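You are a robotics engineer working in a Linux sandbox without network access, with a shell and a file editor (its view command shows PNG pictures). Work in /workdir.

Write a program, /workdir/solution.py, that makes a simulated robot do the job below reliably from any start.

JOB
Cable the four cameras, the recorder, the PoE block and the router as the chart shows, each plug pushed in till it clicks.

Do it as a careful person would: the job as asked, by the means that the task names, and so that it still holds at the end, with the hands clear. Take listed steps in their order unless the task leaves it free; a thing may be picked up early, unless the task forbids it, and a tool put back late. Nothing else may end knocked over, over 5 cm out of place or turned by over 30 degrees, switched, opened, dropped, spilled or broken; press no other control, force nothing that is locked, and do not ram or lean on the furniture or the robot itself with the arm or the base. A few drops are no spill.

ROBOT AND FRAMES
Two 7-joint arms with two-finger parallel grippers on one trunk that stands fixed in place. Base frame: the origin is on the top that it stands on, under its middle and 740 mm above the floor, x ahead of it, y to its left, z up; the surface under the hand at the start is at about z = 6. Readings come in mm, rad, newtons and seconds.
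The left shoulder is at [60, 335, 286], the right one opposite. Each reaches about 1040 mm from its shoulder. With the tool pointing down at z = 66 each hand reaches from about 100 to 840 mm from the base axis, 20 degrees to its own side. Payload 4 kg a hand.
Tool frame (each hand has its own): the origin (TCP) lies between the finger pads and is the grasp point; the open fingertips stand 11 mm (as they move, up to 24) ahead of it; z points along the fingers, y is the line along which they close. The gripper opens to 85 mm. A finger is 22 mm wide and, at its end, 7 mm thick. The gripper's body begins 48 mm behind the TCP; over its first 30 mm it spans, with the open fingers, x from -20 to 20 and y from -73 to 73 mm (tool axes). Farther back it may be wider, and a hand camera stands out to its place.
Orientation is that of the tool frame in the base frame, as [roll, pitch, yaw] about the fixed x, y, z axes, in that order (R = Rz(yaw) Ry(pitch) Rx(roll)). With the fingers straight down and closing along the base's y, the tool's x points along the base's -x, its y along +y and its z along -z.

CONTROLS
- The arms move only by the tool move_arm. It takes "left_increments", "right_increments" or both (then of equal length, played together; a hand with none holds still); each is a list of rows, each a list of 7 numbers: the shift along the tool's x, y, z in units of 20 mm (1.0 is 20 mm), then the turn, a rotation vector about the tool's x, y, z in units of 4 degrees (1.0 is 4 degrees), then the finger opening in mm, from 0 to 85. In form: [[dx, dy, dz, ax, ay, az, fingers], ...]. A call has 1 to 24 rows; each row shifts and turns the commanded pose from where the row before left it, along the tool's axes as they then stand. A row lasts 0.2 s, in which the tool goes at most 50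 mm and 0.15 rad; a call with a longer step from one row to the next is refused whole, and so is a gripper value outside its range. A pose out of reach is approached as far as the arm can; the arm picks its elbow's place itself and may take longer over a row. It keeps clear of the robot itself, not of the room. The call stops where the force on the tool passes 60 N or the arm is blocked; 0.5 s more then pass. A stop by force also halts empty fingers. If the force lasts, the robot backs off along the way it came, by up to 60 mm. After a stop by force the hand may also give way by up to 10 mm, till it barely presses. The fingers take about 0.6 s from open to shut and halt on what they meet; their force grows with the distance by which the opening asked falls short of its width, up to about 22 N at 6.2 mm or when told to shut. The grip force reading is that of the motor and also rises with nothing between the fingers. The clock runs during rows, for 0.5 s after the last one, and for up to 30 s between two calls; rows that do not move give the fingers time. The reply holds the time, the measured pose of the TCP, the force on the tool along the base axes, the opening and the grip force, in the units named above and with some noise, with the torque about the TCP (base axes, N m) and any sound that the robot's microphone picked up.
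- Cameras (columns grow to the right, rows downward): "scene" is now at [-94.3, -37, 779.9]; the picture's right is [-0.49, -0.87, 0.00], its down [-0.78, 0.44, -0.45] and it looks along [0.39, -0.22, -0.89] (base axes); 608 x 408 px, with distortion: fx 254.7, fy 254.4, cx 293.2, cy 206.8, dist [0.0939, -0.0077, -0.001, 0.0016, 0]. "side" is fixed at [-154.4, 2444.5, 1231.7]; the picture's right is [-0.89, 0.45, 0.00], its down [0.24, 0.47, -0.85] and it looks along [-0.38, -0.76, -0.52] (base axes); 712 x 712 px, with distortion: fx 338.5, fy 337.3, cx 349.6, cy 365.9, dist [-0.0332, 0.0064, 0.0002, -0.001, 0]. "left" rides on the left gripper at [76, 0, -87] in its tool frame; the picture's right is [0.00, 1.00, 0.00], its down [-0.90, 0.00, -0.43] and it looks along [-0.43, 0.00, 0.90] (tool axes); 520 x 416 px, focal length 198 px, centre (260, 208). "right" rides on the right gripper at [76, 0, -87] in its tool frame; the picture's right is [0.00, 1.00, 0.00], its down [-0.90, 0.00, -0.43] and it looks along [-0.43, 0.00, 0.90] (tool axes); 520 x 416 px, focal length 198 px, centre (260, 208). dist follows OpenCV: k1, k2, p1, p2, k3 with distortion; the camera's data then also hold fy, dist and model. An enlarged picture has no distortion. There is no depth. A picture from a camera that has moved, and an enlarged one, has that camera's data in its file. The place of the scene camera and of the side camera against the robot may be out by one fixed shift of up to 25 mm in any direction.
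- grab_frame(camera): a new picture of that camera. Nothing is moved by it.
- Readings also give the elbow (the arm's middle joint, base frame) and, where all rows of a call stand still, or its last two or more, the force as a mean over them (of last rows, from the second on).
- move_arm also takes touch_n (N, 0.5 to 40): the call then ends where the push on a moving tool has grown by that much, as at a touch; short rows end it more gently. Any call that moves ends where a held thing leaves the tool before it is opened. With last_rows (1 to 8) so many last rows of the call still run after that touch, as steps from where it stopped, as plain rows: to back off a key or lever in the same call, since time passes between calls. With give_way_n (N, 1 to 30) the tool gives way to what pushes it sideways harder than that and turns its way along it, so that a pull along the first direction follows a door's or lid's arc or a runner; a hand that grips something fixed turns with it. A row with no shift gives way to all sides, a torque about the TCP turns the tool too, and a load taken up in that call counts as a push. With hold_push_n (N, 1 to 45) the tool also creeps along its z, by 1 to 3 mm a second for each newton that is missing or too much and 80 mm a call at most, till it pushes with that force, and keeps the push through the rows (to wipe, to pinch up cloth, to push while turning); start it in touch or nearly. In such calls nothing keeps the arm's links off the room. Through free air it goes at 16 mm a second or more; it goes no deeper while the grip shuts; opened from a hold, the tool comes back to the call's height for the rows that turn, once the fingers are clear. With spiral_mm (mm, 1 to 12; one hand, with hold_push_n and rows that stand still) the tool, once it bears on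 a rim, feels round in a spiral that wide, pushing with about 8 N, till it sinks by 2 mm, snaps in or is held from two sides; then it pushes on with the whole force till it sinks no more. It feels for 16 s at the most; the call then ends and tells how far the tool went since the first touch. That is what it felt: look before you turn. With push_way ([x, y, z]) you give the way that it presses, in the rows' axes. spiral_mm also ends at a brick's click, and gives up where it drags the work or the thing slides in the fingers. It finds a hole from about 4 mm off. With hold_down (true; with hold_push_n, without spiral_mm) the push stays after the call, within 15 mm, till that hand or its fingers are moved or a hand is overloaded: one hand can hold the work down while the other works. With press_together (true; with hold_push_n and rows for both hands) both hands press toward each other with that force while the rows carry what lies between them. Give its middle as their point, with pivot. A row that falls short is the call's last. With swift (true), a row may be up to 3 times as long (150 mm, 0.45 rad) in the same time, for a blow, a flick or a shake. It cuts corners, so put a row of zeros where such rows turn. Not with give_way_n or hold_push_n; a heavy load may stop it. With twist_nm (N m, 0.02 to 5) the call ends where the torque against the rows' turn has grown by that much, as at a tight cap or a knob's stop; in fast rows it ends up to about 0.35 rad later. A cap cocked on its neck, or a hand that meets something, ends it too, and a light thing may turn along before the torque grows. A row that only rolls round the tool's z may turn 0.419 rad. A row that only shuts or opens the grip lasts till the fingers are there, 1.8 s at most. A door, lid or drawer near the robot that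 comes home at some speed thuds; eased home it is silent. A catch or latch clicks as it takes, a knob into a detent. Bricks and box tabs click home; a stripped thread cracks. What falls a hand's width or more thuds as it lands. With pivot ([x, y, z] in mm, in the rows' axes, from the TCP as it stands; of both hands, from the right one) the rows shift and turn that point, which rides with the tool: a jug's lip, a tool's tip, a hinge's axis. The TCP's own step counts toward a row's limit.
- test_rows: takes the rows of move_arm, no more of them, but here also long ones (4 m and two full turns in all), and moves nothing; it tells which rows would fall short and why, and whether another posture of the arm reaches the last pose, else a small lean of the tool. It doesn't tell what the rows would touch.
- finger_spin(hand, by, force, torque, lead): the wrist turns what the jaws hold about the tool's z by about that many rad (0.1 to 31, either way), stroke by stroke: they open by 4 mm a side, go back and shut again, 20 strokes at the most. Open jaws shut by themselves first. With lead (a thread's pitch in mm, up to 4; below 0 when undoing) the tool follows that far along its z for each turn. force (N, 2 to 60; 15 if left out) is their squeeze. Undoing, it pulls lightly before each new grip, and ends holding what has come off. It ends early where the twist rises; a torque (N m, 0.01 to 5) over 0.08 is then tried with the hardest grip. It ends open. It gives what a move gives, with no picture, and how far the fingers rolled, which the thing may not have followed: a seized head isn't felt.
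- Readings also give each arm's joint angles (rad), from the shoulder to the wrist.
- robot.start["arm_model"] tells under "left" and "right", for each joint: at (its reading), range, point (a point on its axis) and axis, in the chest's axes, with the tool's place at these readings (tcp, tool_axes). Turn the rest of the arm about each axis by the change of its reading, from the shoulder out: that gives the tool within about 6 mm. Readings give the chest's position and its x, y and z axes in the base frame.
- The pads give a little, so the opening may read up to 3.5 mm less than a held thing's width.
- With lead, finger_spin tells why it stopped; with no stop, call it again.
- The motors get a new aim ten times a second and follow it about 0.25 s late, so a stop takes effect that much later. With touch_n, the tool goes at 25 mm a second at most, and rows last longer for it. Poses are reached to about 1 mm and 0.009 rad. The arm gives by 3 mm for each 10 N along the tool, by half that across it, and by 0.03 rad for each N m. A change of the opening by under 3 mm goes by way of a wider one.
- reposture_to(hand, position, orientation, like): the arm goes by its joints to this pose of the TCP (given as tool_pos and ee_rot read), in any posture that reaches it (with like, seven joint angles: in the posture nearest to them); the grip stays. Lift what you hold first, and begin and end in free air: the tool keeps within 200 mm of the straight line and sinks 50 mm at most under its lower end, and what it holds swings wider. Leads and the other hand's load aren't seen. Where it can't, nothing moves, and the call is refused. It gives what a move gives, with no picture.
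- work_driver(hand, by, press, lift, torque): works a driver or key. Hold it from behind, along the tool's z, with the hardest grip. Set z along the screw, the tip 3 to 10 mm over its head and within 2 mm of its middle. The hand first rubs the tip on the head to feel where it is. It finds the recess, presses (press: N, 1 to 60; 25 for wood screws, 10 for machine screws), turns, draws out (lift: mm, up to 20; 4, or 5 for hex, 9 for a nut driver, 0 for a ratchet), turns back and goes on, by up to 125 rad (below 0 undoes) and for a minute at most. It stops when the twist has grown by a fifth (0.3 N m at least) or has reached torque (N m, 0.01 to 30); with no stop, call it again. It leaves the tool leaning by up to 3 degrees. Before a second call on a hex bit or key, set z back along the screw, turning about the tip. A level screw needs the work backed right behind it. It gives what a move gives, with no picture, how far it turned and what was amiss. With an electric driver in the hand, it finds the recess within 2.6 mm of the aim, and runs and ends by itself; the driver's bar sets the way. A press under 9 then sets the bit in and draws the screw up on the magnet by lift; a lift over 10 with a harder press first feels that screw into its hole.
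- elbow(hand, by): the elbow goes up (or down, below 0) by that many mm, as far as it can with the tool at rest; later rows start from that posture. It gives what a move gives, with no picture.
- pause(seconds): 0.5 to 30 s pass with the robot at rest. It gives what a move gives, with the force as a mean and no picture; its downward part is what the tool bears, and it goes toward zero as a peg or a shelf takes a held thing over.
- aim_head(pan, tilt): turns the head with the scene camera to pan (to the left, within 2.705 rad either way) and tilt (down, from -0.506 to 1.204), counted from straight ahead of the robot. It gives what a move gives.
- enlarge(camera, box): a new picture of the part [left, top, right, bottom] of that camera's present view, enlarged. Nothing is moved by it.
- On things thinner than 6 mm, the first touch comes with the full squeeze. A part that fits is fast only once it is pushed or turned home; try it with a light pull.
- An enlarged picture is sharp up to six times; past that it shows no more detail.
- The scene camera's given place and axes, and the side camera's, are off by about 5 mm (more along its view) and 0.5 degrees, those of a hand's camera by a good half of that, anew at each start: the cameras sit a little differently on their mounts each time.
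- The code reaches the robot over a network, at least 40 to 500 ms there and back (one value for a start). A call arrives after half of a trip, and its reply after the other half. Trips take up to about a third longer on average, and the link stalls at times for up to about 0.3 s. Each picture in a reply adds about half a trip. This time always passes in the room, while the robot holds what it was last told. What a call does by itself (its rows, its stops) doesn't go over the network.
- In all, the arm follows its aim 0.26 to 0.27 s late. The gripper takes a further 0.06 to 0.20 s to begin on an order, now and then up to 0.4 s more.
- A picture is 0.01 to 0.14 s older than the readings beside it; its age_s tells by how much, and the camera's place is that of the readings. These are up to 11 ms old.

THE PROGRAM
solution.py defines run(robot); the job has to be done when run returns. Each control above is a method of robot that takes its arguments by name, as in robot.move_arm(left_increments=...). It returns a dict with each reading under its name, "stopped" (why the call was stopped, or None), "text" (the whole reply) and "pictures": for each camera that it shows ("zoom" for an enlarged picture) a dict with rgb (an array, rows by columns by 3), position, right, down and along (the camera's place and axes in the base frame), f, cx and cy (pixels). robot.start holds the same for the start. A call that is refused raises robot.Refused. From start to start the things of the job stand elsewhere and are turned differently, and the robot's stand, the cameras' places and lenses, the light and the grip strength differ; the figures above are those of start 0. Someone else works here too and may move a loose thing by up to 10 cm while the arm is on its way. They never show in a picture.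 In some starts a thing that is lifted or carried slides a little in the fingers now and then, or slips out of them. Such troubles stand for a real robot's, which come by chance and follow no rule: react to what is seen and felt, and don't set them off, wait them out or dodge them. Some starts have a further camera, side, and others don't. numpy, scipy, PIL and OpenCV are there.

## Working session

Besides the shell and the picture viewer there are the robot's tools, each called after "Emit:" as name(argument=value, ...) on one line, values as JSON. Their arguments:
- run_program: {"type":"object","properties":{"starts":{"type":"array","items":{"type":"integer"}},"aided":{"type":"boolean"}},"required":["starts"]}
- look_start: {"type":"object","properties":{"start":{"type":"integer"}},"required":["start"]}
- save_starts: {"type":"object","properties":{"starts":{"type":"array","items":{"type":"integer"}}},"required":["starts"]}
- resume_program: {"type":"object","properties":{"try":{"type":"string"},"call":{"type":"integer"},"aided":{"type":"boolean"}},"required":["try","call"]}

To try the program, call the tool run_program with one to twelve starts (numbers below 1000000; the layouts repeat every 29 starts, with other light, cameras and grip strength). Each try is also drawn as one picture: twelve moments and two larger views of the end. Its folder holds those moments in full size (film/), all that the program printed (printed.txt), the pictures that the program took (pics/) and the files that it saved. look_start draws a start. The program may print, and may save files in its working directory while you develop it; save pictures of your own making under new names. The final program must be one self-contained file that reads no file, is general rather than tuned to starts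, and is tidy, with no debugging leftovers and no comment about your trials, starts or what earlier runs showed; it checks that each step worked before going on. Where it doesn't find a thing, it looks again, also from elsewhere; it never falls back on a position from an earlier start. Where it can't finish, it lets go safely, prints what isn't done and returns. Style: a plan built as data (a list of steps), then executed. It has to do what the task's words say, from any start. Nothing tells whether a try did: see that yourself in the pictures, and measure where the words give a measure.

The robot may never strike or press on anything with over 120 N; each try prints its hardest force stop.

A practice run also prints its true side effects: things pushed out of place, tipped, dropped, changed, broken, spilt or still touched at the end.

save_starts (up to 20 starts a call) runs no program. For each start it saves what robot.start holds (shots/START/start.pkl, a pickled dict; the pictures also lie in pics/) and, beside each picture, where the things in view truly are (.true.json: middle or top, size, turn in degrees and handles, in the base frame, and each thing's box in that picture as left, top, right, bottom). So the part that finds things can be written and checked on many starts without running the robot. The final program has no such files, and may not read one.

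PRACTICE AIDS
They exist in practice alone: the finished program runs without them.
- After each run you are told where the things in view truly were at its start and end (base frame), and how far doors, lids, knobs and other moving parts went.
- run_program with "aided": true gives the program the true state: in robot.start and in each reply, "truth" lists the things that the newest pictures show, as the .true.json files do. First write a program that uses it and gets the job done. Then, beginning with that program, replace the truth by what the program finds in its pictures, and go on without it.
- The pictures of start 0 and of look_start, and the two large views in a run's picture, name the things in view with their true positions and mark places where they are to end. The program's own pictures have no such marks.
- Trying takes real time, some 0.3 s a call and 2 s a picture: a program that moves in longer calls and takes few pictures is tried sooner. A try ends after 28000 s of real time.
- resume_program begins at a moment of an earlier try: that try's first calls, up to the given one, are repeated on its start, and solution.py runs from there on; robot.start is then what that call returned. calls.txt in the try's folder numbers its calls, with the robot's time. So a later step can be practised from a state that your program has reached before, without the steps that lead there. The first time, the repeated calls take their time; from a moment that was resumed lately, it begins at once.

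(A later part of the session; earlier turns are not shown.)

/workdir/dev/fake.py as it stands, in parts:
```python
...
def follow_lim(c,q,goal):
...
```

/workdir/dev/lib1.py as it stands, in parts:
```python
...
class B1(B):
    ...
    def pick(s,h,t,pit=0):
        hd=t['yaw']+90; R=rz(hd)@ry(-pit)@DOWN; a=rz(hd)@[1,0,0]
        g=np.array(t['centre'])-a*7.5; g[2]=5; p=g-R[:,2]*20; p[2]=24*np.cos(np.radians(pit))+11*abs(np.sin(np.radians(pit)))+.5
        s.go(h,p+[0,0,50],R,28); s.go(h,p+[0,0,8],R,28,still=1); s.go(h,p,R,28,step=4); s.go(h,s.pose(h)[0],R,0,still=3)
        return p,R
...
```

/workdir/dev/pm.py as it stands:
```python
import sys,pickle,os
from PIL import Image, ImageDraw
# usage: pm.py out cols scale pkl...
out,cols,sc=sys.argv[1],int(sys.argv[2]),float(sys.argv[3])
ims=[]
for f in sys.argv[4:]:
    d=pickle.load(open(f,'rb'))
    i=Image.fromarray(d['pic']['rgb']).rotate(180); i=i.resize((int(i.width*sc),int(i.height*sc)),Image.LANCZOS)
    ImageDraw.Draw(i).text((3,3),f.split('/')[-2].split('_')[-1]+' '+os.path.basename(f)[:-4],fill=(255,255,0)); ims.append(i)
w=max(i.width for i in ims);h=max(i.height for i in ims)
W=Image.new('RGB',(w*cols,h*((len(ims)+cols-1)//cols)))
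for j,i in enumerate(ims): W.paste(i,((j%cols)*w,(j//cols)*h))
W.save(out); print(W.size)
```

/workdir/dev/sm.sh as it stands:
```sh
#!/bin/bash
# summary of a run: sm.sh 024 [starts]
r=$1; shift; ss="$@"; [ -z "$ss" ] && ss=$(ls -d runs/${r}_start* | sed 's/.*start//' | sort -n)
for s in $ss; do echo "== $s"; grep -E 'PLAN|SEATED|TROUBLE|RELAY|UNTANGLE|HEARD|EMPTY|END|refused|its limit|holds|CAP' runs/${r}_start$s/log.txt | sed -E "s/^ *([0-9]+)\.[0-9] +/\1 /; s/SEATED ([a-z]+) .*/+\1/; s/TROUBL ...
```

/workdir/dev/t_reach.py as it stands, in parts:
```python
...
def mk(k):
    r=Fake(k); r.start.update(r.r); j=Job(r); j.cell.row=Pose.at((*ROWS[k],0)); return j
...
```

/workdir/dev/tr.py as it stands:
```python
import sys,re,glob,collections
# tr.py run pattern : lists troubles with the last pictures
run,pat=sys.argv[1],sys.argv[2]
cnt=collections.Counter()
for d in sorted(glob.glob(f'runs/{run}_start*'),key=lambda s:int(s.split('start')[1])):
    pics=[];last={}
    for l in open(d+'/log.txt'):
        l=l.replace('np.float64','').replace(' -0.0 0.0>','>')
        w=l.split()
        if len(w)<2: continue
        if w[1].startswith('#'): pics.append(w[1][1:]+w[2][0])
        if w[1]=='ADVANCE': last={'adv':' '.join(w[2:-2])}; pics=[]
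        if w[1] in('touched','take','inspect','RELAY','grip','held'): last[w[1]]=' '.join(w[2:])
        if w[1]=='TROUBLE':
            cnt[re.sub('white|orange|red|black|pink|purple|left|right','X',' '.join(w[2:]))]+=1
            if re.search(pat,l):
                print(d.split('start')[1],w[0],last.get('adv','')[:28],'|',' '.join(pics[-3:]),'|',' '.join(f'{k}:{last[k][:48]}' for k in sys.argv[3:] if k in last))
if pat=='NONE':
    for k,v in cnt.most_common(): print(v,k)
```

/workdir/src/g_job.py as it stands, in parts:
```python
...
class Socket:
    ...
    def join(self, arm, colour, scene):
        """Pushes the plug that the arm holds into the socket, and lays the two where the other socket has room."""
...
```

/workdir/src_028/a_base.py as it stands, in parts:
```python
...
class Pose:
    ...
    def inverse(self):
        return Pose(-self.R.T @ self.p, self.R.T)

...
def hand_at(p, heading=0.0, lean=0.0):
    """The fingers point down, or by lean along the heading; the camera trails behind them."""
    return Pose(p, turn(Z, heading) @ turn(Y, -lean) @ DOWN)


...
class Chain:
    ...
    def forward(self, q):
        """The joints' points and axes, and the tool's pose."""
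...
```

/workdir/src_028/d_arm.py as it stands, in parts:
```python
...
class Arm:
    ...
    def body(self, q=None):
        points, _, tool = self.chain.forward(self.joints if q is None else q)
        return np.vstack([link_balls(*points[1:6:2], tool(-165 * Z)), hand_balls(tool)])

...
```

```bash
cd /workdir; python3 dev/tr.py 028 NONE; dev/sm.sh 028 | cut -c1-1500
```

```text
42 the X arm has no room for its way
26 the fingers did not shut on the thing as they should
23 a cable was caught on its way
13 something lay in the fingers' way
13 the X plug is no longer where it was seen
10 no hand reaches the X plug
9 the X hand lost what it held
5 the socket of camera C was not found
5 the X plug cannot be laid elsewhere
5 the socket of camera B was not found
4 the X plug does not sit well in the fingers
3 the X hand did not get where it was sent
2 the plug did not click
1 the socket of camera B does not sit well in the fingers
1 the cable of camera C is caught
1 the robot refused reposture_to
1 the hand could not lean over the socket of camera B
== 2
106 PLAN [white 3.6 orange 2.3 red 5.4 pink 0.0 purple 0.0 black 0.0];176 +white;231 +white;325 +orange;372 ! fingers did not shut on thing as they should;410 ! fingers did not shut on thing as they should;529 +red;553 ! fingers did not shut on thing as they should;937 ! plug did not click;1057 +pink;1103 +pink;1227 +purple;1268 +purple;1369 +black;1412 RELAY right 5 0.0 to <-73.4 -138.1 5.0 | 20.0 -0.0 0.0> recorder LAN;1422 ! fingers did not shut on thing as they should;1473 RELAY right 5 0.0 to <-73.4 -138.1 5.0 | 20.0 -0.0 0.0> recorder LAN;1483 ! fingers did not shut on thing as they should;1527 ! a cable was caught on its way;1564 ! fingers did not shut on thing as they should;1694 +red;1740 RELAY right 5 0.0 to <-73.4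 -138.1 5.0 | 20.0 -0.0 0.0> recorder LAN;1814 RELAY right 5 0.0 to <-80.2 -119.3 5.0 | 20.0 -0.0 0.0> recorder LAN;1886 +black;1902 CAP;
== 4
95 PLAN [white 0.0 orange 0.0 red 5.4 pink 0.0 purple 0.0 black 0.0];232 +white;280 +white;357 +orange;390 ! fingers did not shut on thing as they should;425 HEARD thud;425 ! a cable was caught on its way;524 +red;634 +red;718 +pink;792 +pink;804 ! right arm has no room for its way;900 +purple;943 +purple;1058 +black;1110 +black;1166 ! socket of camera C was not found;1174 ! socket of camera C was not found;1181 ! socket of camera C was not found;1189 ! socket of camera C was not found;1189 ! socket of camera C was not found;1213 RELAY right 13 0.0 to <-52.0 59.0 5.0 | 20.0 -0.0 0.0> camera C;1249 RELAY right 5 0.0 to <-52.0 59.0 5.0 | 20.0 -0.0 0.0> camera C;1260 ! something lay in fingers way;1283 ! fingers did not shut on thing as they should;1297 RELAY right 5 0.0 to <-52.0 59.0 5.0 | 20.0 -0.0 0.0> camera C;1307 ! something lay in fingers way;1348 RELAY right 5 0.0 to <-52.0 59.0 5.0 | 20.0 -0.0 0.0> camera C;1359 ! something lay in fingers way;1376 RELAY right 5 0.0 to <-52.0 59.0 5.0 | 20.0 -0.0 0.0> camera C;1387 ! something lay in fingers way;1402 RELAY right 5 180.0 to <-52.0 59.0 5.0 | 20.0 -0.0 0.0> camera C;1414 ! something lay in fingers way;1437 RELAY right 5 0.0 to <-52.0 59.0 5.0 | 20.0 -0.0 0.0> camera C;1449 ! something lay in fingers way;1482 ! orange plug cannot be laid elsewhere;1507 RELAY right 5 0.0 to <-52.0 59.0 5.0 | 20.0 -0.0 0.0> camera C;1521 ! a cable was caught on its way;1538 END [orange to camera C];
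== 5
90 PLAN [purple 0.0 orange 1.5 white 0.0 black 0.0 pink 0.0 red 5.4];219 +purple;271 +purple;334 +orange;460 stopped left force on tool passed its limit at 60 N readings <464.0 86.8 75.4 | -179.3 -29.6 -179.8> [2.5 ;474 +orange;582 +white;623 +white;720 +black;767 +black;849 +pink;900 +pink;980 +red;1150 +red;1178 END [];
== 7
103 PLAN [purple 0.0 orange 1.5 white 0.4 red 9.4 pink 0.0 black 0.0];197 +purple;238 +purple;329 +orange;449 +orange;532 +white;571 +white;591 RELAY right 13 0.0 to <-91.9 -14.1 4.7 | 0.0 -0.0 0.0> camera B;706 +red;730 ! right arm has no room for its way;886 +red;890 ! right arm has no room for its way;981 +pink;1041 +pink;1148 +black;1166 ! black plug is no longer where it was seen;1201 ! a cable was caught on its way;1262 ! black plug is no longer where it was seen;1281 ! black plug cannot be laid elsewhere;1310 ! a cable was caught on its way;1355 ! a cable was caught on its way;1438 ! black plug is no longer where it was seen;1454 RELAY right 5 0.0 to <-58.8 -301.8 5.0 | -20.0 -0.0 0.0> router 1;1465 ! a cable was caught on its way;1511 ! black plug cannot be laid elsewhere;1545 ! a cable was caught on its way;1606 RELAY right 5 0.0 to <-58.8 -301.8 5.0 | -20.0 -0.0 0.0> router 1;1688 RELAY left 5 0.0 to <-58.8 -301.8 5.0 | -20.0 -0.0 0.0> router 1;1730 ! left arm has no room for its way;1734 ! left arm has no room for its way;1738 END [black to router 1];
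== 9
105 PLAN [white 3.5 orange 0.0 red 5.4 pink 0.0 purple 0.0 black 0.0];152 ! left hand lost what it held;233 +white;309 +white;404 +orange;436 ! fingers did not shut on thing as they should;488 ! a cable was caught on its way;606 +red;663 ! something lay in fingers way;722 ! something lay in fingers way;819 +pink;881 +pink;979 +purple;1016 +purple;1113 +black;1155 +black;1209 ! fingers did not shut on thing as they should;1218 ! right arm has no room for its way;1220 ! right arm has no room for its way;1222 ! right arm has no room for its way;1223 ! right arm has no room for its way;1225 ! right arm has no room for its way;1227 ! right arm has no room for its way;1229 ! right arm has no room for its way;1230 ! right arm has no room for its way;1239 ! right arm has no room for its way;1241 ! right arm has no room for its way;1242 ! right arm has no room for its way;1244 ! right arm has no room for its way;1245 ! right arm has no room for its way;1247 ! right arm has no room for its way;1249 ! right arm has no room for its way;1250 ! right arm has no room for its way;1252 ! right arm has no room for its way;1253 ! right arm has no room for its way;1255 ! right arm has no room for its way;1256 ! right arm has no room for its way;1258 ! right arm has no room for its way;1260 END [orange to camera C red to camera B];
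== 10
107 PLAN [white 0.0 orange 1.9 red 5.9 pink 0.0 purple 0.0 black 0.0];190 +white;246 +white;288 ! something lay in fingers way;334 RELAY left 13 -25.0 to <-61.5 82.8 5.0 | -0.0 -0.0 0.0> camera C;481 ! orange plug does not sit well in fingers;569 +red;589 ! right arm has no room for its way;629 ! a cable was caught on its way;648 ! right hand did not get where it was sent;756 +pink;796 +pink;880 +purple;916 +purple;972 ! a cable was caught on its way;1016 ! no hand reaches black plug;1104 +orange;1141 ! right hand lost what it held;1296 +orange;1324 ! a cable was caught on its way;1489 +red;1512 ! no hand reaches black plug;1574 ! a cable was caught on its way;1630 ! no hand reaches black plug;1664 ! no hand reaches black plug;1726 ! no hand reaches black plug;1760 ! no hand reaches black plug;1796 ! no hand reaches black plug;1828 ! no hand reaches black plug;1860 ! no hand reaches black plug;1900 CAP;
== 13
105 PLAN [orange 1.5 white 0.0 red 5.4 purple 1.0 black 0.0 pink 0.2];139 HEARD thud;225 +orange;260 ! right arm has no room for its way;293 ! right arm has no room for its way;344 ! fingers did not shut on thing as they should;415 +white;459 +white;551 +red;634 ! socket of camera B does not sit well in fingers;665 ! fingers did not shut on thing as they should;689 ! fingers did not shut on thing as they should;712 ! fingers did not shut on thing as they should;712 ! fingers did not shut on thing as they should;807 ! fingers did not shut on thing as they should;835 ! fingers did not shut on thing as they should;863 ! fingers did not shut on thing as they should;890 ! fingers did not shut on thing as they should;890 ! fingers did not shut on thing as they should;985 +purple;1031 +purple;1134 +black;1220 +black;1259 ! a cable was caught on its way;1310 ! a cable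 was caught on its way;1426 ! fingers did not shut on thing as they should;1781 ! plug did not click;1843 RELAY right 5 180.0 to <-58.8 77.8 5.0 | 20.0 -0.0 0.0> camera C;1862 ! something lay in fingers way;1902 CAP;
== 14
123 PLAN [white 0.0 orange 4.0 pink 3.8 red 5.4 purple 0.0 black 0.0];157 HEARD thud;241 +white;284 +white;340 ! something lay in fingers way;368 RELAY left 13 -12.0 to <-152.0 146.0 5.1 | -0.0 -0.0 0.0> camera C;513 +orange;586 ! cable of camera C is caught;723 +orange;733 ! right hand did not get where it was sent;840 +pink;913 +pink;950 RELAY left 5 0.0 to <-61.4 -85.4 5.1 | 0.0 -0.0 0.0> camera B;956 ! left arm has no room for its way;1000 RELAY left 5 0.0 to <-128.0 -146.0 5.1 | -0.0 -0.0 0.0> camera B;1111 RELAY right 5 0.0 to <-164.3 -69.3 5.1 | -0.0 -0.0 0.0> recorder PoE 2;1188 RELAY right 5 0.0 to <-164.0 64.6 5.1 | -0.0 -0.0 0.0> recorder PoE 2;1263 RELAY right 5 0.0 to <-163.9 -79.4 5.1 | -0.0 -0.0 0.0> recorder PoE 2;1421 +purple;1465 +purple;1487 ! no hand reaches black plug;1560 ! a cable was caught on its way;1595 RELAY right 5 0.0 to <-55.9 -31.3 5.1 | 0.0 -0.0 0.0> recorder PoE 2;1662 RELAY right 5 0.0 to <-79.9 -139.3 5.1 | -0.0 -0.0 0.0> recorder PoE 2;1723 RELAY right 5 0.0 to <-164.0 52.6 5.1 | -0.0 -0.0 0.0> recorder PoE 2;1800 RELAY right 5 0.0 to <-55.9 -31.3 5.1 | 0.0 -0.0 0.0> recorder PoE 2;1863 RELAY right 5 0.0 to <-79.9 -139.3 5.1 | 0.0 -0.0 0.0> recorder PoE 2;1905 CAP;
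== 17
105 PLAN [orange 1.5 white 0.0 red 5.4 purple 0.0 black 0.0 pink 0.0];283 +orange;314 ! right arm has no room for its way;346 ! right arm has no room for its way;398 HEARD thud;433 +white;470 +white;556 +red;588 HEARD thud;588 stopped right force on tool passed its limit at 198 N reading <272.0 106.7 168.6 | -155.6 51.8 168.5> [0.3;588 ! a cable was caught on its way;652 ! socket of camera B was not found;660 ! socket of camera B was not found;668 ! socket of camera B was not found;676 ! socket of camera B was not found;676 ! socket of camera B was not found;774 +purple;812 +purple;860 ! a cable was caught on its way;915 ! a cable was caught on its way;1011 +pink;1058 +pink;1181 +orange;1194 RELAY right 5 0.0 to <-58.8 109.8 5.0 | 20.0 -0.0 0.0> camera B;1228 HEARD thud;1236 ! red plug is no longer where it was seen;1249 ! red plug is no longer where it was seen;1284 RELAY right 13 -25.0 to <-58.4 -184.6 5.0 | 0.0 -0.0 0.0> recorder LAN;1409 +black;1430 ! black plug is no longer where it was seen;1454 ! black plug is no longer where it was seen;1464 ! red plug is no longer where it was seen;1479 RELAY right 5 0.0 to <-80.2 80.7 5.0 | 20.0 -0.0 0.0> camera B;1510 stopped right force on tool passed its limit at 65 N readings <273.5 76.0 144.6 | 164.8 3.3 177.3> [-0.5 ;1510 ! right hand did not get where it was sent;1521 ! right arm has no room for its way;1547 ! black plug cannot be laid elsewhere;1581 ! fingers did not shut on thing as they should;1607 ! right hand lost what i
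== 19
113 PLAN [orange 1.5 white 0.0 red 5.9 purple 0.0 black 0.8 pink 0.0];230 ! orange plug does not sit well in fingers;311 +orange;440 +orange;531 +white;575 +white;688 +red;734 ! fingers did not shut on thing as they should;781 ! right hand lost what it held;854 +purple;890 +purple;977 +black;1019 +black;1111 +pink;1156 +pink;1168 RELAY right 5 0.0 to <-52.0 91.0 5.0 | 20.0 -0.0 0.0> camera B;1793 holds [32.17 -34.87 16.18] [-0.6 0.2 3.4] 0;1807 +red;1846 END [];
== 21
114 PLAN [white 0.0 orange 1.0 pink 0.1 red 5.4 purple 0.0 black 0.0];210 +white;253 +white;303 ! something lay in fingers way;335 RELAY left 13 -25.0 to <-152.0 170.2 4.2 | 0.0 -0.0 0.0> camera C;490 +orange;525 ! fingers did not shut on thing as they should;647 +pink;720 +pink;811 +red;829 ! fingers did not shut on thing as they should;866 ! right hand lost what it held;957 +purple;1010 +purple;1148 +black;1191 +black;1200 refused it found no way there; nothing moved;1203 refused it found no way there; nothing moved;1203 ! robot refused reposture_to;1245 HEARD thud;1245 ! right hand lost what it held;1289 ! fingers did not shut on thing as they should;1365 ! hand could not lean over socket of camera B;1426 ! right hand lost what it held;1475 ! orange plug is no longer where it was seen;1485 ! orange plug is no longer where it was seen;1582 ! a cable was caught on its way;1679 ! left hand lost what it held;1734 ! a cable was caught on its way;1887 ! a cable was caught on its way;1900 CAP;
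== 27
111 PLAN [orange 1.5 white 0.0 red 5.8 black 0.0 purple 0.0 pink 0.0];223 +orange;260 ! right arm has no room for its way;293 ! right arm has no room for its way;386 +white;434 +white;555 +red;563 ! red plug is no longer where it was seen;574 ! red plug is no longer where it was seen;680 +black;710 ! a cable was caught on its way;755 ! black plug does not sit well in fingers;869 +purple;936 +purple;1024 ! pink plug does not sit well in fingers;1081 ! something lay in fingers way;1094 ! right arm has no room for its way;1105 ! right arm has no room for its way;1120 ! right arm has no room for its way;1134 ! right arm has no room for its way;1150 ! right arm has no room for its way;1242 +black;1345 +pink;1392 +pink;1461 RELAY right 5 0.0 to <-58.8 77.8 5.0 | 20.0 -0.0 0.0> camera C;1775 holds [10.03 -0.63 -0.3] [-0.4 0.0 3.3] 0;1796 +orange;1901 CAP;
```

```bash
cd /workdir; cat dev/lg.sh dev/pp.sh; dev/lg.sh 028_start17 556 600 | cut -c1-220; grep -n "" runs/028_start17/calls.txt | awk -F: '$1>235 && $1<275' | cut -c1-200
```

```text
#!/bin/bash
# usage: lg.sh run from to [extra exclude]
awk -v a=$2 -v b=$3 '$1>=a && $1<=b' runs/$1/log.txt | grep -v "travel\|marks\|calibration\|stopped\|letter\|costs\|PLAN\|harder\|opening${4:+\\|$4}" | sed 's/np.float64//g; s/ -0.0 0.0>/>/g; s/ 5.1 |/ |/g' | cut -c1-140
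#!/bin/bash
# pp.sh run cols scale start:num ...
r=$1;c=$2;s=$3;shift 3; f=""
for a in "$@"; do f="$f $(ls runs/${r}_start${a%%:*}/$(printf %03d ${a##*:})_*.pkl)"; done
python3 dev/pm.py v/a.png $c $s $f
 556.1 SEATED red recorder PoE 2
 556.1 ADVANCE red ['camera B'] call 243
 558.4 #49 survey
 558.4 plugs red [(0.7, <-136.6 38.5 5.0 | 34.6>)]
 558.4 pick 6 camera B <-136.6 38.5 5.0 | 34.6> boot ('right', 27)
 563.3 #50 above_red
 567.0 #51 behind_red
 567.0 inspect red <-137.0 38.9 4.8 | 34.5 2.4 0.6> 0.71 0.53 0.63
 567.0 entry 7.639999866485596 11 5
 575.3 entry 10.430000305175781 28 0
 587.5 take right 14.4 [0.56, -0.47, 2.26] [-0.6, -0.9, 5.0]
 588.7    HEARD thud
 588.7 TROUBLE a cable was caught on its way
236:236 524.8 s reposture_to
237:237 543.9 s move_arm
238:238 545.8 s move_arm
239:239 546.6 s move_arm
240:240 546.8 s enlarge
241:241 552.0 s move_arm
242:242 553.7 s move_arm
243:243 556.1 s move_arm
244:244 558.4 s move_arm
245:245 558.6 s enlarge
246:246 563.3 s move_arm
247:247 563.5 s enlarge
248:248 567.0 s move_arm
249:249 567.1 s enlarge
250:250 571.2 s move_arm
251:251 573.9 s move_arm
252:252 575.3 s move_arm
253:253 579.0 s move_arm
254:254 581.1 s move_arm
255:255 587.5 s move_arm
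256:256 588.7 s move_arm
257:257 594.8 s move_arm
258:258 596.7 s move_arm
259:259 598.3 s move_arm
260:260 604.2 s move_arm
261:261 606.0 s reposture_to
262:262 607.4 s reposture_to
263:263 609.2 s reposture_to
264:264 612.6 s move_arm
265:265 612.8 s enlarge
266:266 616.8 s move_arm
267:267 617.0 s enlarge
268:268 619.8 s move_arm
269:269 619.9 s enlarge
270:270 622.4 s move_arm
271:271 624.5 s move_arm
272:272 626.5 s move_arm
273:273 629.2 s move_arm
274:274 629.4 s enlarge
```

```bash
cd /workdir; awk '$1>=556 && $1<=612' runs/028_start17/log.txt | cut -c1-250; dev/pp.sh 028 3 0.9 17:49 17:50 17:51
```

```text
 556.1 SEATED red recorder PoE 2
 556.1 ADVANCE red ['camera B'] call 243
 556.1    travel right <279.7 41.7 290.0 | 180.0 -0.0 180.0> cost 0.37
 558.4 #49 survey
 558.4 plugs red [(0.7, <-136.6 38.5 5.0 | 34.6 -0.0 0.0>)]
 558.4 pick 6 camera B <-136.6 38.5 5.0 | 34.6 -0.0 0.0> boot ('right', 27)
 558.4    travel right <273.5 72.8 128.0 | -145.4 -0.0 180.0> cost 1.99
 563.3 #50 above_red
 567.0 #51 behind_red
 567.0 inspect red <-137.0 38.9 4.8 | 34.5 2.4 0.6> 0.71 0.53 0.63
 567.0 entry 7.639999866485596 11 5
 575.3 entry 10.430000305175781 28 0
 587.5 take right 14.4 [0.56, -0.47, 2.26] [-0.6, -0.9, 5.0]
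 588.7    HEARD thud
 588.7    stopped right the force on the tool passed its limit at 198 N (the reading <272.0 106.7 168.6 | -155.6 51.8 168.5> [0.3, -0.5, -2.7]
 588.7 TROUBLE a cable was caught on its way
 596.7    stopped right the force on the tool changed by as much as was asked; the c <275.1 108.1 23.8 | -155.9 52.6 167.9> [0.7, 0.5, 0.9]
 604.2 ADVANCE red ['camera B'] call 260
 604.2    travel right <279.7 41.7 290.0 | 180.0 -0.0 180.0> cost 3.61
 606.0    steered right [0.84, 0.81, -0.93, 2.37, 2.06, 1.35, 0.4] [0.01, -0.01, 0.01, 0.0, -0.0, -0.02, -0.01]
 607.4    steered right [0.99, 0.69, -0.69, 2.38, 2.08, 1.17, 0.3] [0.0, -0.0, -0.0, -0.0, -0.0, -0.0, 0.0]
 609.2    steered right [1.3, 0.58, -0.25, 2.39, 2.15, 0.93, 0.13] [-0.03, 0.01, -0.04, -0.0, -0.01, 0.02, 0.01]
(1404, 374)
```

View /workdir/v/a.png

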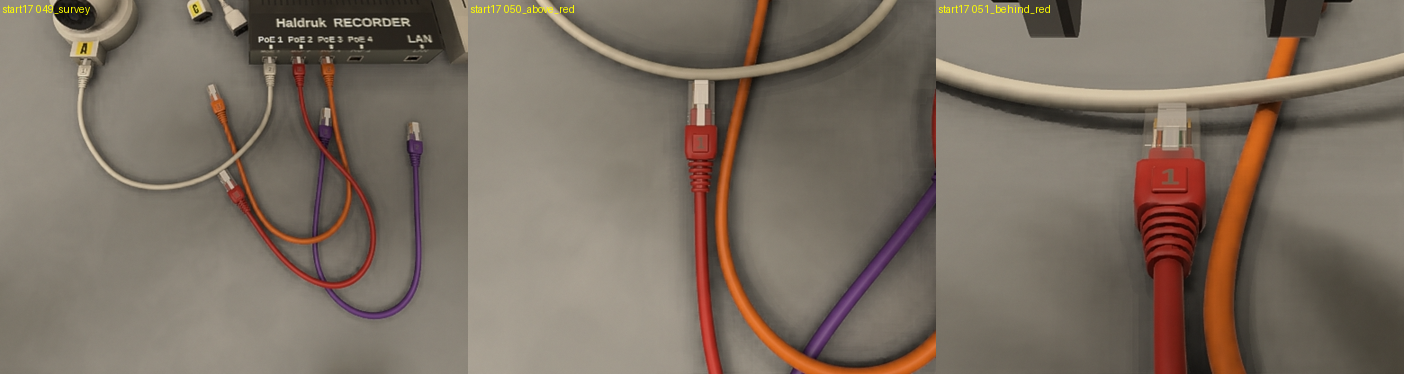

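```bash
cd /workdir; cat > dev/takes.py <<'E'
import sys,re,glob
run=sys.argv[1]
for d in sorted(glob.glob(f'runs/{run}_start*'),key=lambda s:int(s.split('start')[1])):
    T=[float(l.split()[1]) for l in open(d+'/calls.txt') if re.match(r'\d+ [\d.]+ s',l)]
    ent='';pick='';pic=''
    for l in open(d+'/log.txt'):
        w=l.split()
        if len(w)<2: continue
        if w[1]=='entry': ent='%.1f/%s/%s'%(float(w[2]),w[3],w[4])
        if w[1]=='pick': pick=re.search(r'<.*',l)[0].replace(' -0.0 0.0>','>').strip()
        if w[1].startswith('#') and 'slid' not in l: pic=w[1][1:]+w[2][:9]
        if w[1]=='take':
            t=float(w[0]); i=min(range(len(T)),key=lambda i:abs(T[i]-t)); dur=T[i]-T[i-1]
            v=eval('['+' '.join(w[3:]).replace(' [',',[',2).replace(',,',',')+']') if 0 else re.findall(r'-?[\d.]+',' '.join(w[3:]))
            v=list(map(float,v))
            odd=dur>3.5 or abs(v[3])>1.5 or min(abs(v[0]-x) for x in (13,21,5))>1.3
            if odd: print(d.split('start')[1],w[0],w[2][0],'dur %.1f'%dur,'w',v[0],'dz',v[3],'F',v[4:],ent,pic,pick[:60] if 'socket' not in pic else '')
E
python3 dev/takes.py 028
```

```text
2 204.3 l dur 2.1 w 13.5 dz 5.82 F [-0.6, 0.6, 0.5] 5.8/28/0 22behind_wh <-58.1 82.2 3.3 | 9.3> boot ('left', 0)
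2 553.3 r dur 2.2 w 0.0 dz 1.5 F [-0.2, -1.2, 1.1] 4.1/11/2 48behind_re <-134.7 123.4 3.3 | 62.1> boot ('right', 27)
2 584.5 r dur 2.0 w 13.3 dz 2.03 F [-0.2, 0.2, -0.4] 4.7/11/2 52behind_re <-137.7 130.6 3.3 | 60.2> boot ('right', 27)
2 1076.2 r dur 1.9 w 13.5 dz 1.62 F [0.1, -0.2, 0.5] 0.0/28/0 73behind_pi <-50.8 -526.3 3.3 | -18.5> boot ('right', 0)
2 1149.2 r dur 2.0 w 12.9 dz 5.52 F [0.2, -0.7, 0.1] 4.3/11/1 79behind_pu <-169.6 63.5 3.3 | -126.4> boot ('right', 0)
2 1422.2 r dur 1.9 w 7.5 dz 0.15 F [-0.4, -0.9, -0.3] 0.0/16/0 97above_bla <-52.0 -103.0 3.3 | 35.5> end None
2 1483.4 r dur 2.1 w 7.4 dz -0.05 F [-0.4, -0.1, 0.0] 0.0/16/0 101above_bla <-49.0 -110.0 3.3 | 8.5> end None
4 1283.7 r dur 1.9 w 0.2 dz 0.53 F [-0.7, 0.9, 2.4] 1.4/28/0 115behind_or <-49.9 14.6 4.2 | 16.1> boot ('right', 27)
4 1516.2 r dur 1.9 w 3.6 dz 0.05 F [2.0, -0.6, -0.3] 0.0/16/0 133above_ora <-156.0 18.5 4.2 | 102.1> end None
5 240.3 r dur 2.2 w 13.7 dz 1.52 F [0.5, 0.3, -0.4] 0.0/28/0 24behind_pu <-47.2 -386.9 5.2 | -19.0> boot ('right', 0)
5 873.6 r dur 2.0 w 13.7 dz 1.72 F [-0.4, 0.5, -0.1] 0.4/28/0 73behind_pi <-63.9 -388.8 5.2 | 28.5> boot ('right', 0)
7 219.1 r dur 1.8 w 13.6 dz 2.02 F [-0.6, -0.1, 0.3] 0.0/28/0 23behind_pu <-51.4 -386.5 4.7 | -19.9> boot ('right', 0)
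7 727.4 r dur 1.8 w 14.3 dz 0.96 F [-1.3, -0.4, 0.2] 2.7/11/2 62behind_re <-137.9 38.0 4.7 | 34.4> boot ('right', 27)
7 1086.3 r dur 2.1 w 13.6 dz 2.32 F [-0.3, -0.3, 0.4] 2.1/11/1 92behind_bl <-11.1 -498.6 4.7 | -14.8> boot ('right', 0)
7 1463.7 r dur 1.8 w 3.6 dz -0.05 F [-0.4, -2.8, -0.2] 0.0/16/0 123above_bla <-14.1 -158.8 4.7 | -0.1> cable None
7 1713.4 l dur 1.8 w 3.6 dz 1.95 F [0.0, 0.3, -0.9] 0.0/16/0 139above_bla <-162.0 -295.8 4.7 | -72.5> end None
9 336.4 l dur 2.1 w 13.5 dz 1.57 F [-0.2, 0.0, 0.0] 0.0/28/0 33behind_or <-172.4 -8.9 4.4 | 1.7> boot ('left', 0)
9 1209.7 r dur 6.5 w 18.0 dz 0.86 F [-0.2, -0.4, 2.4] 9.4/28/0 93behind_or <-55.2 83.7 4.4 | 32.0> boot ('right', 27)
13 344.6 l dur 2.3 w 8.3 dz 0.02 F [-0.2, -0.1, -0.4] 2.5/11/2 34behind_wh <-140.1 -96.2 4.7 | 0.7> boot ('left', 0)
13 665.4 l dur 2.0 w 29.4 dz 0.48 F [0.6, -0.1, 2.3] 0.0/35/0 61socket 
13 689.0 l dur 2.0 w 28.6 dz 0.28 F [0.8, -0.3, -0.1] 2.2/35/0 63socket 
13 712.4 l dur 1.9 w 28.9 dz 0.18 F [-0.3, 0.2, 0.5] 2.4/35/0 65socket 
13 772.1 r dur 2.2 w 14.5 dz 0.96 F [0.1, 0.4, 2.0] 2.9/28/0 68behind_re <-127.9 22.8 4.7 | 24.5> boot ('right', 27)
13 807.7 l dur 2.2 w 28.8 dz 0.58 F [0.5, -0.4, 1.0] 2.6/35/0 71socket 
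13 835.2 l dur 2.1 w 17.2 dz 0.08 F [-0.3, -0.1, 0.0] 3.0/14/2 73socket 
13 863.0 l dur 2.4 w 29.5 dz -0.12 F [0.7, 0.2, 1.1] 3.0/14/2 76socket 
13 890.9 l dur 2.1 w 29.3 dz 0.08 F [1.0, 0.1, 0.9] 3.0/14/2 79socket 
13 1426.9 l dur 2.1 w 17.3 dz 0.38 F [0.3, -0.4, -0.6] 3.2/14/2 118socket 
14 185.3 l dur 2.3 w 13.5 dz 2.52 F [-0.5, -0.7, 0.8] 0.0/28/0 20behind_wh <-108.1 74.5 5.1 | -19.1> boot ('left', 0)
14 572.5 l dur 7.0 w 22.2 dz -0.12 F [3.7, 1.1, -0.9] 2.0/14/2 48socket 
14 1122.3 r dur 2.1 w 4.3 dz 1.85 F [0.4, -0.1, 0.2] 0.0/16/0 83behind_re <-120.7 -237.9 5.1 | 6.0> boot ('right', 0)
17 587.5 r dur 6.4 w 14.4 dz 2.26 F [-0.6, -0.9, 5.0] 10.4/28/0 51behind_re <-136.6 38.5 5.0 | 34.6> boot ('right', 27)
17 1115.0 l dur 1.8 w 28.5 dz -1.22 F [0.6, 0.6, 1.0] 0.0/35/0 102socket 
17 1581.5 r dur 1.9 w 0.1 dz 1.83 F [0.3, 0.6, 3.4] 1.2/28/0 145behind_re <-71.6 42.3 5.0 | -23.3> boot ('right', 27)
19 604.8 r dur 2.1 w 13.6 dz 1.82 F [0.4, -1.2, -0.4] 0.0/28/0 52behind_re <-83.4 -278.1 3.0 | -1.1> boot ('right', 0)
19 734.4 r dur 2.2 w 0.0 dz 5.46 F [0.2, -1.8, 5.8] 2.7/11/3 58behind_re <-133.1 146.2 3.0 | 63.9> boot ('right', 27)
19 780.7 r dur 3.6 w 12.6 dz 2.76 F [0.1, -0.4, 2.9] 1.2/28/0 62behind_re <-130.5 152.3 3.0 | 65.1> boot ('right', 27)
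21 829.1 r dur 1.9 w 2.9 dz 0.02 F [0.5, 0.0, 0.6] 1.3/28/0 64behind_re <-143.0 84.2 4.2 | 51.5> boot ('right', 27)
27 1218.1 r dur 2.1 w 13.6 dz 1.63 F [-0.8, 0.3, 0.2] 0.0/28/0 88behind_bl <-23.1 -122.2 4.8 | 6.1> boot ('right', 0)
```

```bash
cd /workdir; f(){ echo "=== $1"; awk -v a=$2 -v b=$3 '$1>=a && $1<=b' runs/028_start$1/log.txt | grep -v "letter\|press\|#" | sed 's/ -0.0 0.0>/>/g; s/the force on the tool changed by as much as was asked; the c//' | cut -c1-190; }; f 13 236 262; f 4 790 812; f 7 722 732; f 7 884 892; f 9 1209 1221; f 10 584 650; f 27 1078 1100
```

```text
=== 13
 238.0    steered left [-0.03, -0.11, 0.0, 1.84, -0.0, 1.41, 2.2] [0.02, -0.0, 0.02, 0.0, 0.0, -0.0, -0.0]
 240.0    travel right <359.0 185.7 128.0 | -159.3 -0.0 180.0> cost 3.38
 242.8    steered right [-0.0, -0.01, 0.0, 1.64, 0.0, 1.52, 2.36] [0.3, -0.01, 0.29, 0.01, 0.01, -0.01, -0.01]
 250.3 inspect orange <-58.0 63.3 4.1 | 20.6 4.2 -0.9> 0.7 0.57 0.58
 250.3 entry 0.0 28 0
 257.7 take right 13.0 [-1.02, -0.13, 0.26] [-0.2, 0.2, 0.2]
 260.6 held orange <-0.9 0.0 -0.5 | -0.1 6.3 -0.1> 0.51 0.69 front 2.74
 260.6 TROUBLE the right arm has no room for its way
=== 4
 792.9 SEATED pink camera D
 792.9 ADVANCE purple ['router 2', 'PoE block uplink'] call 346
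 792.9    travel right <329.9 -312.1 290.8 | 180.0 -0.0 180.0> cost 3.05
 797.9    steered right [0.95, 0.16, 1.37, 2.08, -0.2, 1.01, -2.62] [-0.0, -0.01, -0.01, 0.0, 0.01, -0.0, -0.01]
 804.6 TROUBLE the right arm has no room for its way
 804.6 ADVANCE purple ['router 2', 'PoE block uplink'] call 350
 804.6    travel right <329.9 -312.1 290.8 | 180.0 -0.0 180.0> cost 10056.47
 805.5    reposture right [1.77, 0.29, 2.07, 2.0, -0.27, 1.3, -2.75] False 7.55
=== 7
 725.5 slid in [0.55, -0.66, 0.96] [-0.5, 0.0, 0.2]
 727.4 take right 14.3 [0.45, -0.66, 0.96] [-1.3, -0.4, 0.2]
 730.1 held red <-1.8 0.3 0.2 | 4.1 10.7 0.8> 0.34 0.38 front 3.95
 730.1 TROUBLE the right arm has no room for its way
=== 7
 886.5 SEATED red camera B
 886.5 ADVANCE pink ['PoE block 1', 'camera D'] call 372
 886.5    travel right <330.1 -414.2 290.3 | 180.0 -0.0 180.0> cost 23.06
 890.3 TROUBLE the right arm has no room for its way
 890.3 ADVANCE pink ['PoE block 1', 'camera D'] call 373
 890.3    travel right <330.1 -414.2 290.3 | 180.0 -0.0 180.0> cost 30.48
=== 9
1209.7 take right 18.0 [0.05, 0.24, 0.86] [-0.2, -0.4, 2.4]
1209.7 TROUBLE the fingers did not shut on the thing as they should
1217.2 ADVANCE orange ['camera C'] call 479
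1217.2    travel right <370.0 -330.0 380.0 | 90.0 -0.0 180.0> cost 10005.8
1218.5 TROUBLE the right arm has no room for its way
1218.5 ADVANCE red ['camera B'] call 480
1218.5    travel right <370.0 -330.0 380.0 | 90.0 -0.0 180.0> cost 10005.81
1220.4 TROUBLE the right arm has no room for its way
1220.4 ADVANCE red ['camera B'] call 481
1220.4    travel right <370.0 -330.0 380.0 | 90.0 -0.0 180.0> cost 10005.81
=== 10
 586.4 take right 13.6 [-0.23, -0.28, -0.44] [0.5, -0.8, 0.1]
 589.1 held red <-0.8 0.1 -0.4 | 0.7 6.0 0.4> 0.35 0.34 front 3.31
 589.1 TROUBLE the right arm has no room for its way
 600.4 ADVANCE red ['camera B'] call 255
 600.4    travel right <279.9 91.8 290.0 | 180.0 -0.0 180.0> cost 0.04
 603.0 plugs red [(0.66, <-89.4 108.0 5.0 | 39.7>)]
 603.0 pick 4.0 camera B <-89.4 108.0 5.0 | 39.7> boot ('right', 27)
 603.0    travel right <317.9 196.3 128.0 | -140.3 -0.0 180.0> cost 2.03
 610.7 inspect red <-89.7 108.2 4.3 | 39.5 1.2 -0.4> 0.69 0.44 0.59
 610.7 entry 0.0 28 0
 617.5 take right 13.3 [-0.11, 0.1, 0.06] [0.7, 0.3, 0.0]
 620.2 held red <-0.6 0.3 -0.5 | 0.1 3.8 0.2> 0.32 0.34 front 3.69
 626.8    steered right [1.54, 0.6, 0.24, 2.05, 1.22, 0.2, 1.3] [-0.0, -0.0, -0.0, -0.0, -0.0, -0.0, 0.0]
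 629.4    stopped right  <248.4 114.6 93.0 | -152.3 25.6 179.1> [3.7, 3.2, -2.6]
 629.4 TROUBLE a cable was caught on its way
 641.4 ADVANCE pink ['PoE block 1', 'camera D'] call 273
 641.4    travel right <279.9 -413.8 290.0 | 180.0 -0.0 180.0> cost 21.09
 646.8    steered right [1.14, -0.34, 0.6, 2.28, 0.25, 1.03, 2.6] [-0.02, 0.01, -0.01, -0.0, -0.01, -0.0, 0.01]
 648.4    stopped right the arm was blocked (upper arm on something outside); the co <278.6 -399.3 289.4 | -179.4 0.8 179.2> [0.3, 0.7, 0.2]
 648.4 TROUBLE the right hand did not get where it was sent
 648.4 ADVANCE pink ['PoE block 1', 'camera D'] call 276
 648.4    travel right <279.9 -413.8 290.0 | 180.0 -0.0 180.0> cost 69.01
 649.8    steered right [1.04, -0.44, 0.93, 2.09, 0.35, 1.32, 2.91] [0.01, -0.01, 0.0, 0.0, 0.01, 0.0, -0.01]
=== 27
1078.1 entry 6.860000133514404 19 0
1079.3    stopped right the arm was blocked (upper arm on something outside); the co <282.6 -279.3 58.4 | 147.6 1.6 -179.9> [0.5, 0.7, -0.1]
1079.3 touched [-18.72, 15.19, 33.42]
1081.2 TROUBLE something lay in the fingers' way
1084.9    stopped right the arm was blocked (upper arm on something outside); the co <280.7 -272.1 73.2 | 148.8 1.1 179.8> [-0.3, 0.5, 0.4]
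1088.0    stopped right the arm was blocked (upper arm on something outside); the co <300.4 -277.7 58.8 | 148.9 2.4 -179.9> [-0.9, 0.1, 0.1]
1091.4    stopped right the arm was blocked; the commanded pose is now the measured  <281.4 -276.6 58.1 | 148.2 1.6 -179.9> [-0.5, -0.4, -0.1]
1093.5    stopped right the arm was blocked (upper arm on something outside); the co <281.2 -283.4 58.9 | 148.2 2.1 -179.7> [0.2, 0.4, 0.8]
1094.5 ADVANCE orange ['camera C'] call 440
1094.5    travel right <329.8 55.5 290.2 | 180.0 -0.0 180.0> cost 10080.79
1094.5 TROUBLE the right arm has no room for its way
1098.3    stopped right the arm was blocked (upper arm on something outside); the co <280.4 -272.9 74.8 | 148.9 1.0 180.0> [-0.7, -1.0, -0.3]
```

```bash
cd /workdir; f(){ echo "=== $1"; awk -v a=$2 -v b=$3 '$1>=a && $1<=b' runs/028_start$1/log.txt | grep -v "letter\|press\|#" | sed 's/ -0.0 0.0>/>/g; s/the force on the tool changed by as much as was asked; the c//' | cut -c1-190; }; f 27 1024 1079; f 27 1148 1175; f 14 722 745;  f 9 1185 1200; grep -h LEEWAY runs/028_start*/log.txt | wc -l; ls runs/028_start27/film
```

```text
=== 27
1024.2 held pink <-0.0 0.0 -0.0 | 0.0 -0.0 -0.0> 0.0 0.0 front 4.93
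1024.2 TROUBLE the pink plug does not sit well in the fingers
1037.4 ADVANCE pink ['PoE block 1', 'camera D'] call 411
1037.4    travel right <329.9 -414.0 290.2 | 180.0 -0.0 180.0> cost 2.1
1041.9    steered right [-0.34, 0.06, 0.0, 1.98, 0.02, 1.14, -2.82] [0.04, 0.0, 0.04, 0.0, -0.0, 0.0, 0.0]
1043.0 plugs pink [(0.6, <-160.0 -431.1 4.8 | -34.2>), (0.55, <-107.2 -352.5 4.8 | -33.6>)]
1043.0 pick 2.83 PoE block 1 <-107.2 -352.5 4.8 | -33.6> boot ('right', 0)
1043.0    travel right <353.5 -330.0 128.0 | 146.4 -0.0 180.0> cost 10010.71
1046.7    reposture right [-0.78, 0.37, -0.98, 2.19, 0.44, 0.78, 2.07] False 27.52
1067.0 inspect pink <-106.5 -352.2 4.2 | -34.1 0.6 0.2> 0.66 0.56 0.57
1067.0 entry 2.2899999618530273 11 1
1072.3    stopped right the arm was blocked (upper arm on something outside); the co <284.5 -282.1 38.7 | 146.9 0.9 -179.7> [0.4, -0.2, 0.4]
1072.3 touched [2.64, -0.78, 13.72]
1074.7 entry 3.3299999237060547 11 2
1076.2    stopped right the arm was blocked (upper arm on something outside); the co <280.7 -281.0 59.8 | 146.4 1.8 -179.8> [0.0, -0.9, -1.0]
1076.2 touched [7.12, -5.28, 34.82]
1078.1 entry 6.860000133514404 19 0
=== 27
1150.4 ADVANCE black ['recorder LAN'] call 464
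1150.4    travel right <329.8 -143.0 290.2 | 180.0 -0.0 180.0> cost 10055.35
1150.4 TROUBLE the right arm has no room for its way
1157.1 ADVANCE black ['recorder LAN'] call 466
1157.1    travel right <329.8 -143.0 290.2 | 180.0 -0.0 180.0> cost 85.51
1159.1    steered right [-0.79, 0.6, -1.65, 2.38, 0.77, 1.0, 1.22] [0.0, -0.01, 0.01, 0.0, -0.01, -0.0, 0.0]
1161.1    steered right [-0.8, 0.34, -1.42, 2.38, 0.51, 0.79, 1.59] [-0.01, 0.01, -0.01, 0.0, 0.01, 0.01, -0.0]
1164.0    steered right [-0.24, 0.09, -0.66, 2.39, 0.13, 0.69, 2.08] [0.0, -0.0, 0.0, 0.0, -0.0, 0.0, 0.0]
1165.0    reposture right [0.6, 0.08, 0.0, 1.84, 0.0, 1.23, 2.54] False 4.27
1169.3 plugs black []
1169.3    travel right <329.9 -377.0 290.2 | 180.0 -0.0 180.0> cost 7.84
=== 14
 723.4 SEATED orange camera C
 723.4 ADVANCE pink ['PoE block 1', 'camera D'] call 278
 723.4    travel right <330.0 -413.7 289.9 | 180.0 -0.0 180.0> cost 21.5
 731.1    steered right [1.55, -0.11, 1.1, 2.16, 0.22, 0.87, 2.57] [-0.07, 0.02, -0.07, -0.0, -0.02, -0.0, 0.01]
 733.2    stopped right the arm was blocked (upper arm on something outside); the co <331.8 -400.3 285.5 | -179.9 0.9 179.8> [-0.1, 0.3, -1.4]
 733.2 TROUBLE the right hand did not get where it was sent
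 733.2 ADVANCE pink ['PoE block 1', 'camera D'] call 282
 733.2    travel right <330.0 -413.7 289.9 | 180.0 -0.0 180.0> cost 70.07
 734.9    steered right [1.34, -0.38, 1.23, 2.0, 0.37, 1.28, 2.9] [0.02, -0.02, -0.01, 0.0, 0.02, 0.01, -0.03]
 736.0    LEEWAY 6.56 [1.37, -0.42, 1.23, 2.0, 0.41, 1.3, 2.86]
 737.2    steered right [1.34, -0.38, 1.23, 2.0, 0.37, 1.28, 2.9] [0.02, -0.02, -0.0, 0.0, 0.02, 0.01, -0.03]
 737.2    reposture right [1.22, 0.38, 1.97, 1.97, 2.78, -1.34, 0.87] False 7.73
=== 9
1193.6    steered right [-2.3, -1.18, 2.32, 0.53, -2.4, -1.58, -0.66] [-0.02, -0.02, -0.11, 0.01, 0.1, -0.02, -0.03]
1198.2 inspect orange <-55.5 83.6 4.1 | 30.2 0.3 -1.7> 0.61 0.5 0.59
1198.2 entry 9.350000381469727 28 0
38
00_0s.png
01_60s.png
02_104s.png
03_173s.png
04_289s.png
05_423s.png
06_666s.png
07_883s.png
08_1093s.png
09_1346s.png
10_1573s.png
11_1902s.png
```

```bash
cd /workdir; cat > /tmp/t6.py <<'E'
exec(open('/workdir/dev/t_reach.py').read().split("if __name__")[0])
def gap(c,q):
    b=c.right.body(q)[:18]; y=c.row.inverse()(b[:,:3])[:,1]+640; i=y.argmin(); return round(y[i]),i,b[i,:3].round()
for k,q,route in [(10,[1.14,-0.34,0.6,2.28,0.25,1.03,2.6],[hand_at((278.6,-399.3,289.4))]),
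   (14,[1.55,-0.11,1.1,2.16,0.22,0.87,2.57],[hand_at((331.8,-400.3,285.5))]),
   (14,[1.37,-0.42,1.23,2.0,0.41,1.3,2.86],[]),
   (27,[-0.78,0.37,-0.98,2.19,0.44,0.78,2.07],[hand_at((353.5,-330,128),-33.6),hand_at((302,-296,70),-33.6),hand_at((284.5,-282,38.7),-33.6)]),
   (27,[-0.79, 0.6, -1.65, 2.38, 0.77, 1.0, 1.22],[])]:
    c=mk(k).cell; q=np.array(q); print(k,c.right.chain.forward(q)[2],gap(c,q))
    for g in route:
        q=follow_lim(c.right.chain,q,g); print('   ',q,gap(c,q))
E
python3 /tmp/t6.py; grep -h LEEWAY runs/028_start*/log.txt | awk '{print $3}' | sort -n | head -20 | tr '\n' ' '
```

```text
10 <270.9 -262.8 250.6 | -172.6 7.2 178.3> (130, np.int64(5), array([   9., -457.,  684.]))
    [ 1.06 -0.43  0.94  2.09  0.35  1.33  2.88] (104, np.int64(5), array([ -16., -483.,  670.]))
14 <357.9 -229.4 240.4 | -180.0 10.6 179.4> (216, np.int64(5), array([  68., -371.,  705.]))
    [ 1.4  -0.41  1.25  1.99  0.4   1.31  2.86] (95, np.int64(5), array([  42., -492.,  674.]))
14 <331.0 -404.0 284.9 | 179.9 0.7 179.9> (92, np.int64(5), array([  36., -495.,  672.]))
27 <357.4 -328.3 150.9 | 146.5 0.3 179.6> (148, np.int64(5), array([ 159., -439.,  680.]))
    [-0.72  0.42 -0.92  2.23  0.51  0.71  2.  ] (142, np.int64(5), array([ 179., -445.,  673.]))
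    [-0.39  0.46 -0.68  2.45  0.75  0.42  1.62] (181, np.int64(5), array([ 228., -406.,  664.]))
    [-0.3   0.58 -0.68  2.52  1.2   0.38  1.09] (183, np.int64(5), array([ 277., -404.,  639.]))
27 <266.3 -257.1 153.0 | 148.6 1.4 -178.6> (83, np.int64(5), array([ 215., -504.,  637.]))
-9.75 -9.35 -3.92 0.55 2.24 2.35 2.65 3.35 4.05 4.1 4.6 4.61 4.75 5.49 5.74 6.05 6.18 6.4 6.56 6.62 
```

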